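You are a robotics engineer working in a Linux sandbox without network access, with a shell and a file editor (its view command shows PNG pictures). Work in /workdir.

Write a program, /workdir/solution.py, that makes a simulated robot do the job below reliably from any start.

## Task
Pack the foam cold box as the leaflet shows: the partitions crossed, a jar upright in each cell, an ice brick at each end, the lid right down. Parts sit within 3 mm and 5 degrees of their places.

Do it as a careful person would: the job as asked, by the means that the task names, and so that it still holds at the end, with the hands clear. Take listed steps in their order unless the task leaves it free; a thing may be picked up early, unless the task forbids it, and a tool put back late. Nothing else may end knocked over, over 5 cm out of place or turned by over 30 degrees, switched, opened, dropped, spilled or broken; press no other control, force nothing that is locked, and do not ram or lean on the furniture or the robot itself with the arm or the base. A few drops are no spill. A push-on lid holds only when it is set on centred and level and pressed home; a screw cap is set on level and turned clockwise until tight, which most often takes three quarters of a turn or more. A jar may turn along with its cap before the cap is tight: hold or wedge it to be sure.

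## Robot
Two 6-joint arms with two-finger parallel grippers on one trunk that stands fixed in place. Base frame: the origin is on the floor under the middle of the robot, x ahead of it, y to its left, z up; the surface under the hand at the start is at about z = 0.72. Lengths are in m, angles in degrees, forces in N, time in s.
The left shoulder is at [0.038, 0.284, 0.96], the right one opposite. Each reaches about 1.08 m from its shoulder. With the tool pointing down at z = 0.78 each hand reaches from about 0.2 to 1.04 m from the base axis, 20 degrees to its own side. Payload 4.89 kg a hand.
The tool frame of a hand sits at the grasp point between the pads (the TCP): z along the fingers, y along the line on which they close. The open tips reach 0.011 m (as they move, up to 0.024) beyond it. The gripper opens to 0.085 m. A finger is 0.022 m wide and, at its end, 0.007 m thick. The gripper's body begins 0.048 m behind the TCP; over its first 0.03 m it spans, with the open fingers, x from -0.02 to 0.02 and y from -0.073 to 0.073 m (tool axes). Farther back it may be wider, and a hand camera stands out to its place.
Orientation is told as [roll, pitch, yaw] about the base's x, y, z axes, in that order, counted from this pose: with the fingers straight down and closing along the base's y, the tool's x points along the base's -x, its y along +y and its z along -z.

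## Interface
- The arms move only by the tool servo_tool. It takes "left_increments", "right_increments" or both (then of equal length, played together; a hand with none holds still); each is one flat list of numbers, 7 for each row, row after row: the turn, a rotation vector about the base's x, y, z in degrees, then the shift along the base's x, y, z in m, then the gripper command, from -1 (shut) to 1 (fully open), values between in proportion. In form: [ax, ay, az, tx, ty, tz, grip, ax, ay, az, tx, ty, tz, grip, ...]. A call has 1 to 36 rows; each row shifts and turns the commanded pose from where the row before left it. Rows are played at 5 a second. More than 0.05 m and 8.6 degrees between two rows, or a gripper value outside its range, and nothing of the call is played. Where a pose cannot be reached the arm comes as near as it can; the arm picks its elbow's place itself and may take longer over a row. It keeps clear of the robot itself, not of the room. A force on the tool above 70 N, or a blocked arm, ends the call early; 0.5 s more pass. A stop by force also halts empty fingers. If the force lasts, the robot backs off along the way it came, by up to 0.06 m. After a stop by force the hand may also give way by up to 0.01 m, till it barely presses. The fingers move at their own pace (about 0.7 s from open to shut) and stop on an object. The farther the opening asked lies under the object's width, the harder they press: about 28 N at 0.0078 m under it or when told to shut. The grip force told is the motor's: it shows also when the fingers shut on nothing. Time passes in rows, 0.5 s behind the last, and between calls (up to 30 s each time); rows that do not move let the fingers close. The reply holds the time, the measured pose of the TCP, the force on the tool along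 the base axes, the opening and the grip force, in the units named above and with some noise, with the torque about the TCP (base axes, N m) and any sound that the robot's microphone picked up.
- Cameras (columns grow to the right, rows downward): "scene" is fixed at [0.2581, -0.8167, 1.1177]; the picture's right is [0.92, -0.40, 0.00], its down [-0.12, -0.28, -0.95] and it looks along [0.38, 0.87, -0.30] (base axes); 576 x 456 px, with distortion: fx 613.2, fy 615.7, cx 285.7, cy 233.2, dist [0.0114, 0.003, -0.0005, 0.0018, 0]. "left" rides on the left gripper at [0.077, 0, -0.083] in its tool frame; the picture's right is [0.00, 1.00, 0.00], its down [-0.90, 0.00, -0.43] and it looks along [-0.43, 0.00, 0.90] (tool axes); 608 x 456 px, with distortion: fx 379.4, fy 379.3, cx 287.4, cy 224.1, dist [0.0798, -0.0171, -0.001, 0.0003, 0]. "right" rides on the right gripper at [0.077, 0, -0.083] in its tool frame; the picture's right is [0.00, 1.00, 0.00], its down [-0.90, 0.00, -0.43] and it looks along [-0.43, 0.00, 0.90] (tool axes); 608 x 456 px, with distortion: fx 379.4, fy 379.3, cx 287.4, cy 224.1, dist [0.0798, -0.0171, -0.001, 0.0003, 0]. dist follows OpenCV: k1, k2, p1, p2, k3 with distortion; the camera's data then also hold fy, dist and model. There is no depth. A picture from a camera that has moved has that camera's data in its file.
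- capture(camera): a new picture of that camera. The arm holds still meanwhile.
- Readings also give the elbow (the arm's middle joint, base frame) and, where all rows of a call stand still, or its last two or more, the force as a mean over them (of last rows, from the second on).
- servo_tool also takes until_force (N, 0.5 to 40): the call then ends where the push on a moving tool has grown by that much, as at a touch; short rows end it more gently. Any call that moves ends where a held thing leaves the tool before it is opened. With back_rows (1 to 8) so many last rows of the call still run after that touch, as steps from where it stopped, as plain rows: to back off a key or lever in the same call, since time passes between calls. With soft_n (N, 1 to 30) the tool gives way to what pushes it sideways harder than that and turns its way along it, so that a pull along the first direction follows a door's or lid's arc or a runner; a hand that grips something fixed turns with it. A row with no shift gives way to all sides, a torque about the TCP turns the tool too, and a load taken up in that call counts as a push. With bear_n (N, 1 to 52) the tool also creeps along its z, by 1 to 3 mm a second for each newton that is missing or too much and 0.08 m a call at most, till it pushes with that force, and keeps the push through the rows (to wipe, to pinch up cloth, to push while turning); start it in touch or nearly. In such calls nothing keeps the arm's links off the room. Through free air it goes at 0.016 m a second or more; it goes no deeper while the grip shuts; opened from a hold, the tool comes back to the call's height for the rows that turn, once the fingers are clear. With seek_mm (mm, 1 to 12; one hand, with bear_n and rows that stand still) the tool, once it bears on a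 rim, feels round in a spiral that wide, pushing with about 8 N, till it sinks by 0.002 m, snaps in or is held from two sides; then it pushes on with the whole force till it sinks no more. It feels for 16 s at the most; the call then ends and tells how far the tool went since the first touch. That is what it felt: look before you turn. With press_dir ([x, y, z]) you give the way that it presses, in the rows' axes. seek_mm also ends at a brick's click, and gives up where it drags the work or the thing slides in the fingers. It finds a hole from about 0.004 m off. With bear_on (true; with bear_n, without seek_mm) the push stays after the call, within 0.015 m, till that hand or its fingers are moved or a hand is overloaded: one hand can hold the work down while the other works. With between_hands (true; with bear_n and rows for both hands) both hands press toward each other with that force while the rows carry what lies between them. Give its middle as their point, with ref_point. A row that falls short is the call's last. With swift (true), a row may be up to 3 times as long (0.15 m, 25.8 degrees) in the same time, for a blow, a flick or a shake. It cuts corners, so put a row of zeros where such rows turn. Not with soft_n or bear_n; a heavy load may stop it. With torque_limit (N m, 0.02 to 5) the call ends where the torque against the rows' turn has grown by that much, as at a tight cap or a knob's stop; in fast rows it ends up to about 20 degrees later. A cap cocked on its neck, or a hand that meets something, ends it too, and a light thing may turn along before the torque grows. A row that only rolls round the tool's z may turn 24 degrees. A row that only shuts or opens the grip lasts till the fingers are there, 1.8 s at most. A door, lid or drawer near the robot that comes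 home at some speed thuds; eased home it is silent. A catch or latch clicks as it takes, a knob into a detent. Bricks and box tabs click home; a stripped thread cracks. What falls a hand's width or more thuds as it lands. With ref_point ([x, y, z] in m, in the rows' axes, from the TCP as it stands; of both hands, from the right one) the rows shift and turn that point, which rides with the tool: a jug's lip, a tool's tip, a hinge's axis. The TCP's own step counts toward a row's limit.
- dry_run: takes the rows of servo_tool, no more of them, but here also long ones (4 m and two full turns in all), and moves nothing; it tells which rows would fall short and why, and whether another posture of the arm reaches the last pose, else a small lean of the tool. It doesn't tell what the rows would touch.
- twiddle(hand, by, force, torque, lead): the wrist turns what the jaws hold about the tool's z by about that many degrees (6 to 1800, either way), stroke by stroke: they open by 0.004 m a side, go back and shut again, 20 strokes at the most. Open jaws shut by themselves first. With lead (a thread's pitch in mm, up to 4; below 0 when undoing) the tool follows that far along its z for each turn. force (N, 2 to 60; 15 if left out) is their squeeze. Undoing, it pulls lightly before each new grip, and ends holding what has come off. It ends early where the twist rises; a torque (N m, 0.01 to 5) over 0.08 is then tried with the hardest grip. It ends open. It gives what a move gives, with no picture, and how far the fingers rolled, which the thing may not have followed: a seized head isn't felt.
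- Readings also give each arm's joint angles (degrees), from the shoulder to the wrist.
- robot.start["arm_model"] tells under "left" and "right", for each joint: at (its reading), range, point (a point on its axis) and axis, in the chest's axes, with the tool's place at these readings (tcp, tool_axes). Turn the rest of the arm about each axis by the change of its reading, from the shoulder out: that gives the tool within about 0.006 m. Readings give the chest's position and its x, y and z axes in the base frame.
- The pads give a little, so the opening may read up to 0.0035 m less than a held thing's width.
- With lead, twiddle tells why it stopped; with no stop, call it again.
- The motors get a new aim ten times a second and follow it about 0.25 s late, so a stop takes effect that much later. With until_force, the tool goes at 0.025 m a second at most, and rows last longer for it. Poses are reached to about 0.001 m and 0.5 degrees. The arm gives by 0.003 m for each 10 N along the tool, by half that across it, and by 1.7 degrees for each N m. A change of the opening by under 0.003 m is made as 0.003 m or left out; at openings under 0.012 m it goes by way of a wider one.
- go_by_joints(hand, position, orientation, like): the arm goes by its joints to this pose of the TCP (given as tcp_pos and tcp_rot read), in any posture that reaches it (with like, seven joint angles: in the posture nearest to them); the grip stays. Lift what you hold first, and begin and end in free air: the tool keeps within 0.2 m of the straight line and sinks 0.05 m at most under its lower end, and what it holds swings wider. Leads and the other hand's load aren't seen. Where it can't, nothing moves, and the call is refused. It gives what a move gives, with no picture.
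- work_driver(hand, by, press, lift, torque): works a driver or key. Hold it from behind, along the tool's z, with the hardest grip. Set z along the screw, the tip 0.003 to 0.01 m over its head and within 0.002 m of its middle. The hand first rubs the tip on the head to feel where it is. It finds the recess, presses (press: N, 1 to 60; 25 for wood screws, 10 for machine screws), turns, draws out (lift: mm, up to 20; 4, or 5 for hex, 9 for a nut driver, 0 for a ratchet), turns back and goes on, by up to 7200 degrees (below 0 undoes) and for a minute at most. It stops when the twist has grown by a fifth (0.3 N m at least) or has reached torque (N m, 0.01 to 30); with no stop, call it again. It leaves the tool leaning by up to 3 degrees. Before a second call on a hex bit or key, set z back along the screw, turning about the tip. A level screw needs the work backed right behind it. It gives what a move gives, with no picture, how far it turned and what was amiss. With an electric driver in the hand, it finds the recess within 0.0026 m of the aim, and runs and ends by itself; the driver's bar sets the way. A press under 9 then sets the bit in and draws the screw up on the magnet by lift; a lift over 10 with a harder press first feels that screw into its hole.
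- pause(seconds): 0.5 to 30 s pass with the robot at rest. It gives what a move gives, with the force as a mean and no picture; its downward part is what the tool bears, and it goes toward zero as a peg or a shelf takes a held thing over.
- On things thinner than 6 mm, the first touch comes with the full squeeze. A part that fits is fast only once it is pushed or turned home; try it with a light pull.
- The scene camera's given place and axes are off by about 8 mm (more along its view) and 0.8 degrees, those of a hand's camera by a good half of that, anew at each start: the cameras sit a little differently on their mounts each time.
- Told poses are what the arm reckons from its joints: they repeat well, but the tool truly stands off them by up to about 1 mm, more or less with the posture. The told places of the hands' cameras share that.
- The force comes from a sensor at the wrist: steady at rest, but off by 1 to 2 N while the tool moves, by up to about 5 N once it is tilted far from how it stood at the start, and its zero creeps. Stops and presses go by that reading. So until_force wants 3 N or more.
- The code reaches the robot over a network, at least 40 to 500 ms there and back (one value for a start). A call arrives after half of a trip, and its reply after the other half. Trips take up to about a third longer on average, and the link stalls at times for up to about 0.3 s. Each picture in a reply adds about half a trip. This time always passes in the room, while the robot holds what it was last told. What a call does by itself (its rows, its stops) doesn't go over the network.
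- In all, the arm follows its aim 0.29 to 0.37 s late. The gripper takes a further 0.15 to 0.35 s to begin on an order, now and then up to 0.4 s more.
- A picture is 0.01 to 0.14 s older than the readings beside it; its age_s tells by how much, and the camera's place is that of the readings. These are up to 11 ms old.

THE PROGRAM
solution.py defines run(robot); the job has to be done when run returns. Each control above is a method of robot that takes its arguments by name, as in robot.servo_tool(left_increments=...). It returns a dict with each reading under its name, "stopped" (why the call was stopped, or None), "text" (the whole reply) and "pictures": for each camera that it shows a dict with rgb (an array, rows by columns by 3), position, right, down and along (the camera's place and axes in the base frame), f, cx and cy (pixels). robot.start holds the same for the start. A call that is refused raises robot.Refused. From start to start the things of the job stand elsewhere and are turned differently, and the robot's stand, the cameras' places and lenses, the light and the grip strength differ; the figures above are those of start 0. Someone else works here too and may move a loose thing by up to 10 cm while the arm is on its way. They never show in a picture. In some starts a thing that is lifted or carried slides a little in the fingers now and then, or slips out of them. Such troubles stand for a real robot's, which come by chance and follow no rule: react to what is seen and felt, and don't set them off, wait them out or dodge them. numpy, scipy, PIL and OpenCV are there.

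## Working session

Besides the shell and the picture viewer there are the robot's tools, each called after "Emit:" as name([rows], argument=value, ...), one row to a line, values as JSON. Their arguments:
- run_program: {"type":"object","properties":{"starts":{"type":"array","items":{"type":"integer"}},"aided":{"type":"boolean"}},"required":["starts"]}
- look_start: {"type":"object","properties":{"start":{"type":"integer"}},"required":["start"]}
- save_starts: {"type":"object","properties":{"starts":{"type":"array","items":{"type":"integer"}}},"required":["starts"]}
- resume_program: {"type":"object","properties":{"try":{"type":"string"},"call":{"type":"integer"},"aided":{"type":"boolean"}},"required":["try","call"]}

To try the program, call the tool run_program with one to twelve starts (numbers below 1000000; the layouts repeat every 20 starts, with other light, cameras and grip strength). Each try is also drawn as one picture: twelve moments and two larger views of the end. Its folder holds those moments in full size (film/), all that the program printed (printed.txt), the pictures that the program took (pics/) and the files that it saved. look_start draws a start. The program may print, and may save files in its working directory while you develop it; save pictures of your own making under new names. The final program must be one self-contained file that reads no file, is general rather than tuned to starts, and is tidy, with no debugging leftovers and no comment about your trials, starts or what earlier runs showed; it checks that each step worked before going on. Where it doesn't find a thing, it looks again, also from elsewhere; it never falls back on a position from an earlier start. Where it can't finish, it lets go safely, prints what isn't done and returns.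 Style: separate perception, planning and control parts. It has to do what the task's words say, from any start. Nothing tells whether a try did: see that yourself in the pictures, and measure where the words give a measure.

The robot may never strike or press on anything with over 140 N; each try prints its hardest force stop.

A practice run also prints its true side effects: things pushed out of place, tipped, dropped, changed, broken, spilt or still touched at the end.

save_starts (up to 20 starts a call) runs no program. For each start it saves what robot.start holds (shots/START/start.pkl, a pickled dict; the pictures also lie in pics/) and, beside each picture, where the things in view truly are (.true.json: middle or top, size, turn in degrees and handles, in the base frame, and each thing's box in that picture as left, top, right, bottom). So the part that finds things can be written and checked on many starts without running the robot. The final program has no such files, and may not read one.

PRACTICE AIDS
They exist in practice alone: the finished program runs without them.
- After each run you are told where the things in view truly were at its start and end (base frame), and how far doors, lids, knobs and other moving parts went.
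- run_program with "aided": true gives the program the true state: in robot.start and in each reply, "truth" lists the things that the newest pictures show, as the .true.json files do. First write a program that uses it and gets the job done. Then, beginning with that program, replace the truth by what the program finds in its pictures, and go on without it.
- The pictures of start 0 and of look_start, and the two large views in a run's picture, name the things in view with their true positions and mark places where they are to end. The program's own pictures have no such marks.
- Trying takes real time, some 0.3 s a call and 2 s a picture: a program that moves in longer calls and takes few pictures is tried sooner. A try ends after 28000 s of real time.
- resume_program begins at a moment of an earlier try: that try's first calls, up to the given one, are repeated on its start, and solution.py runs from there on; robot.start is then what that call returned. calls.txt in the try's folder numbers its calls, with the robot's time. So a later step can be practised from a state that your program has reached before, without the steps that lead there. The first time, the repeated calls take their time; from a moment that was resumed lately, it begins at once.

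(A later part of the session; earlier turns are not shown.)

View /workdir/tmp/v.png

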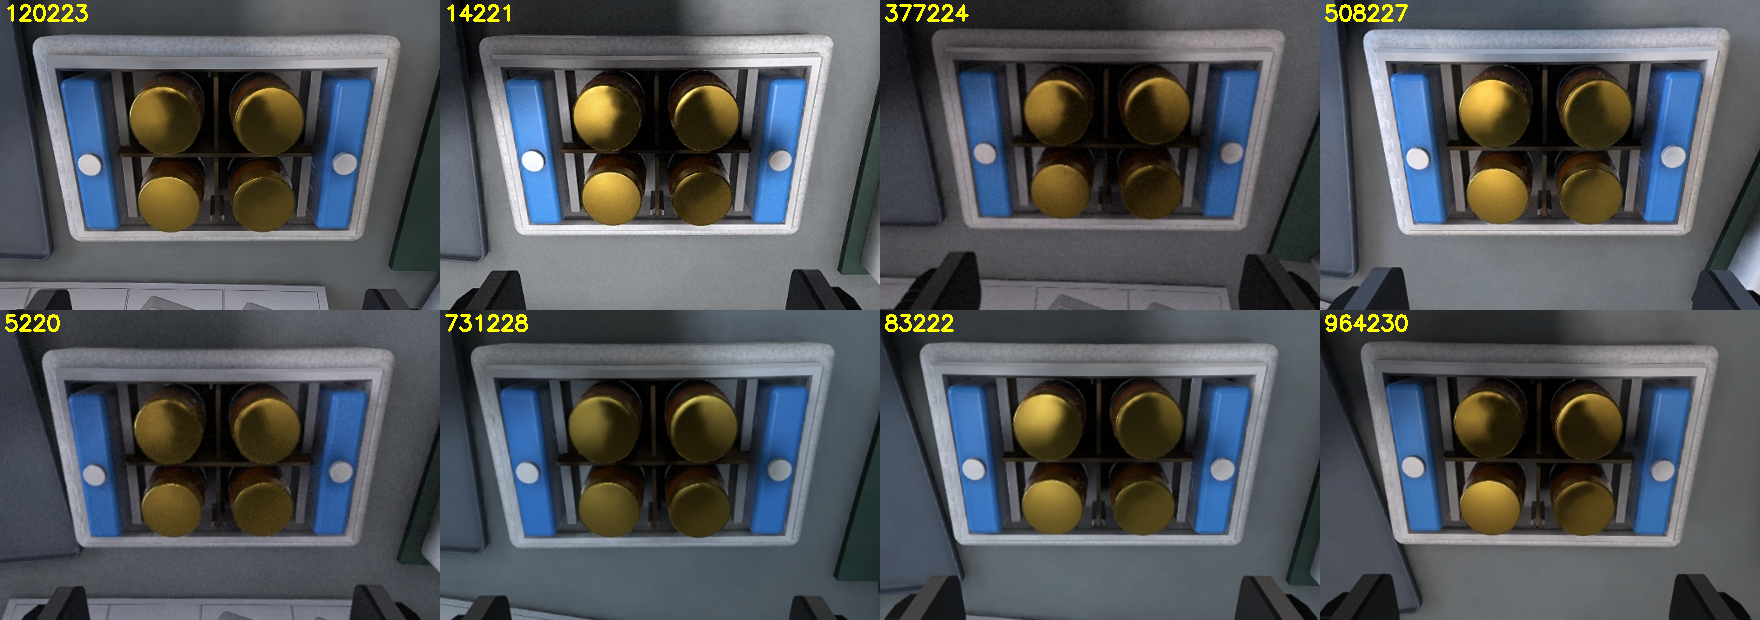

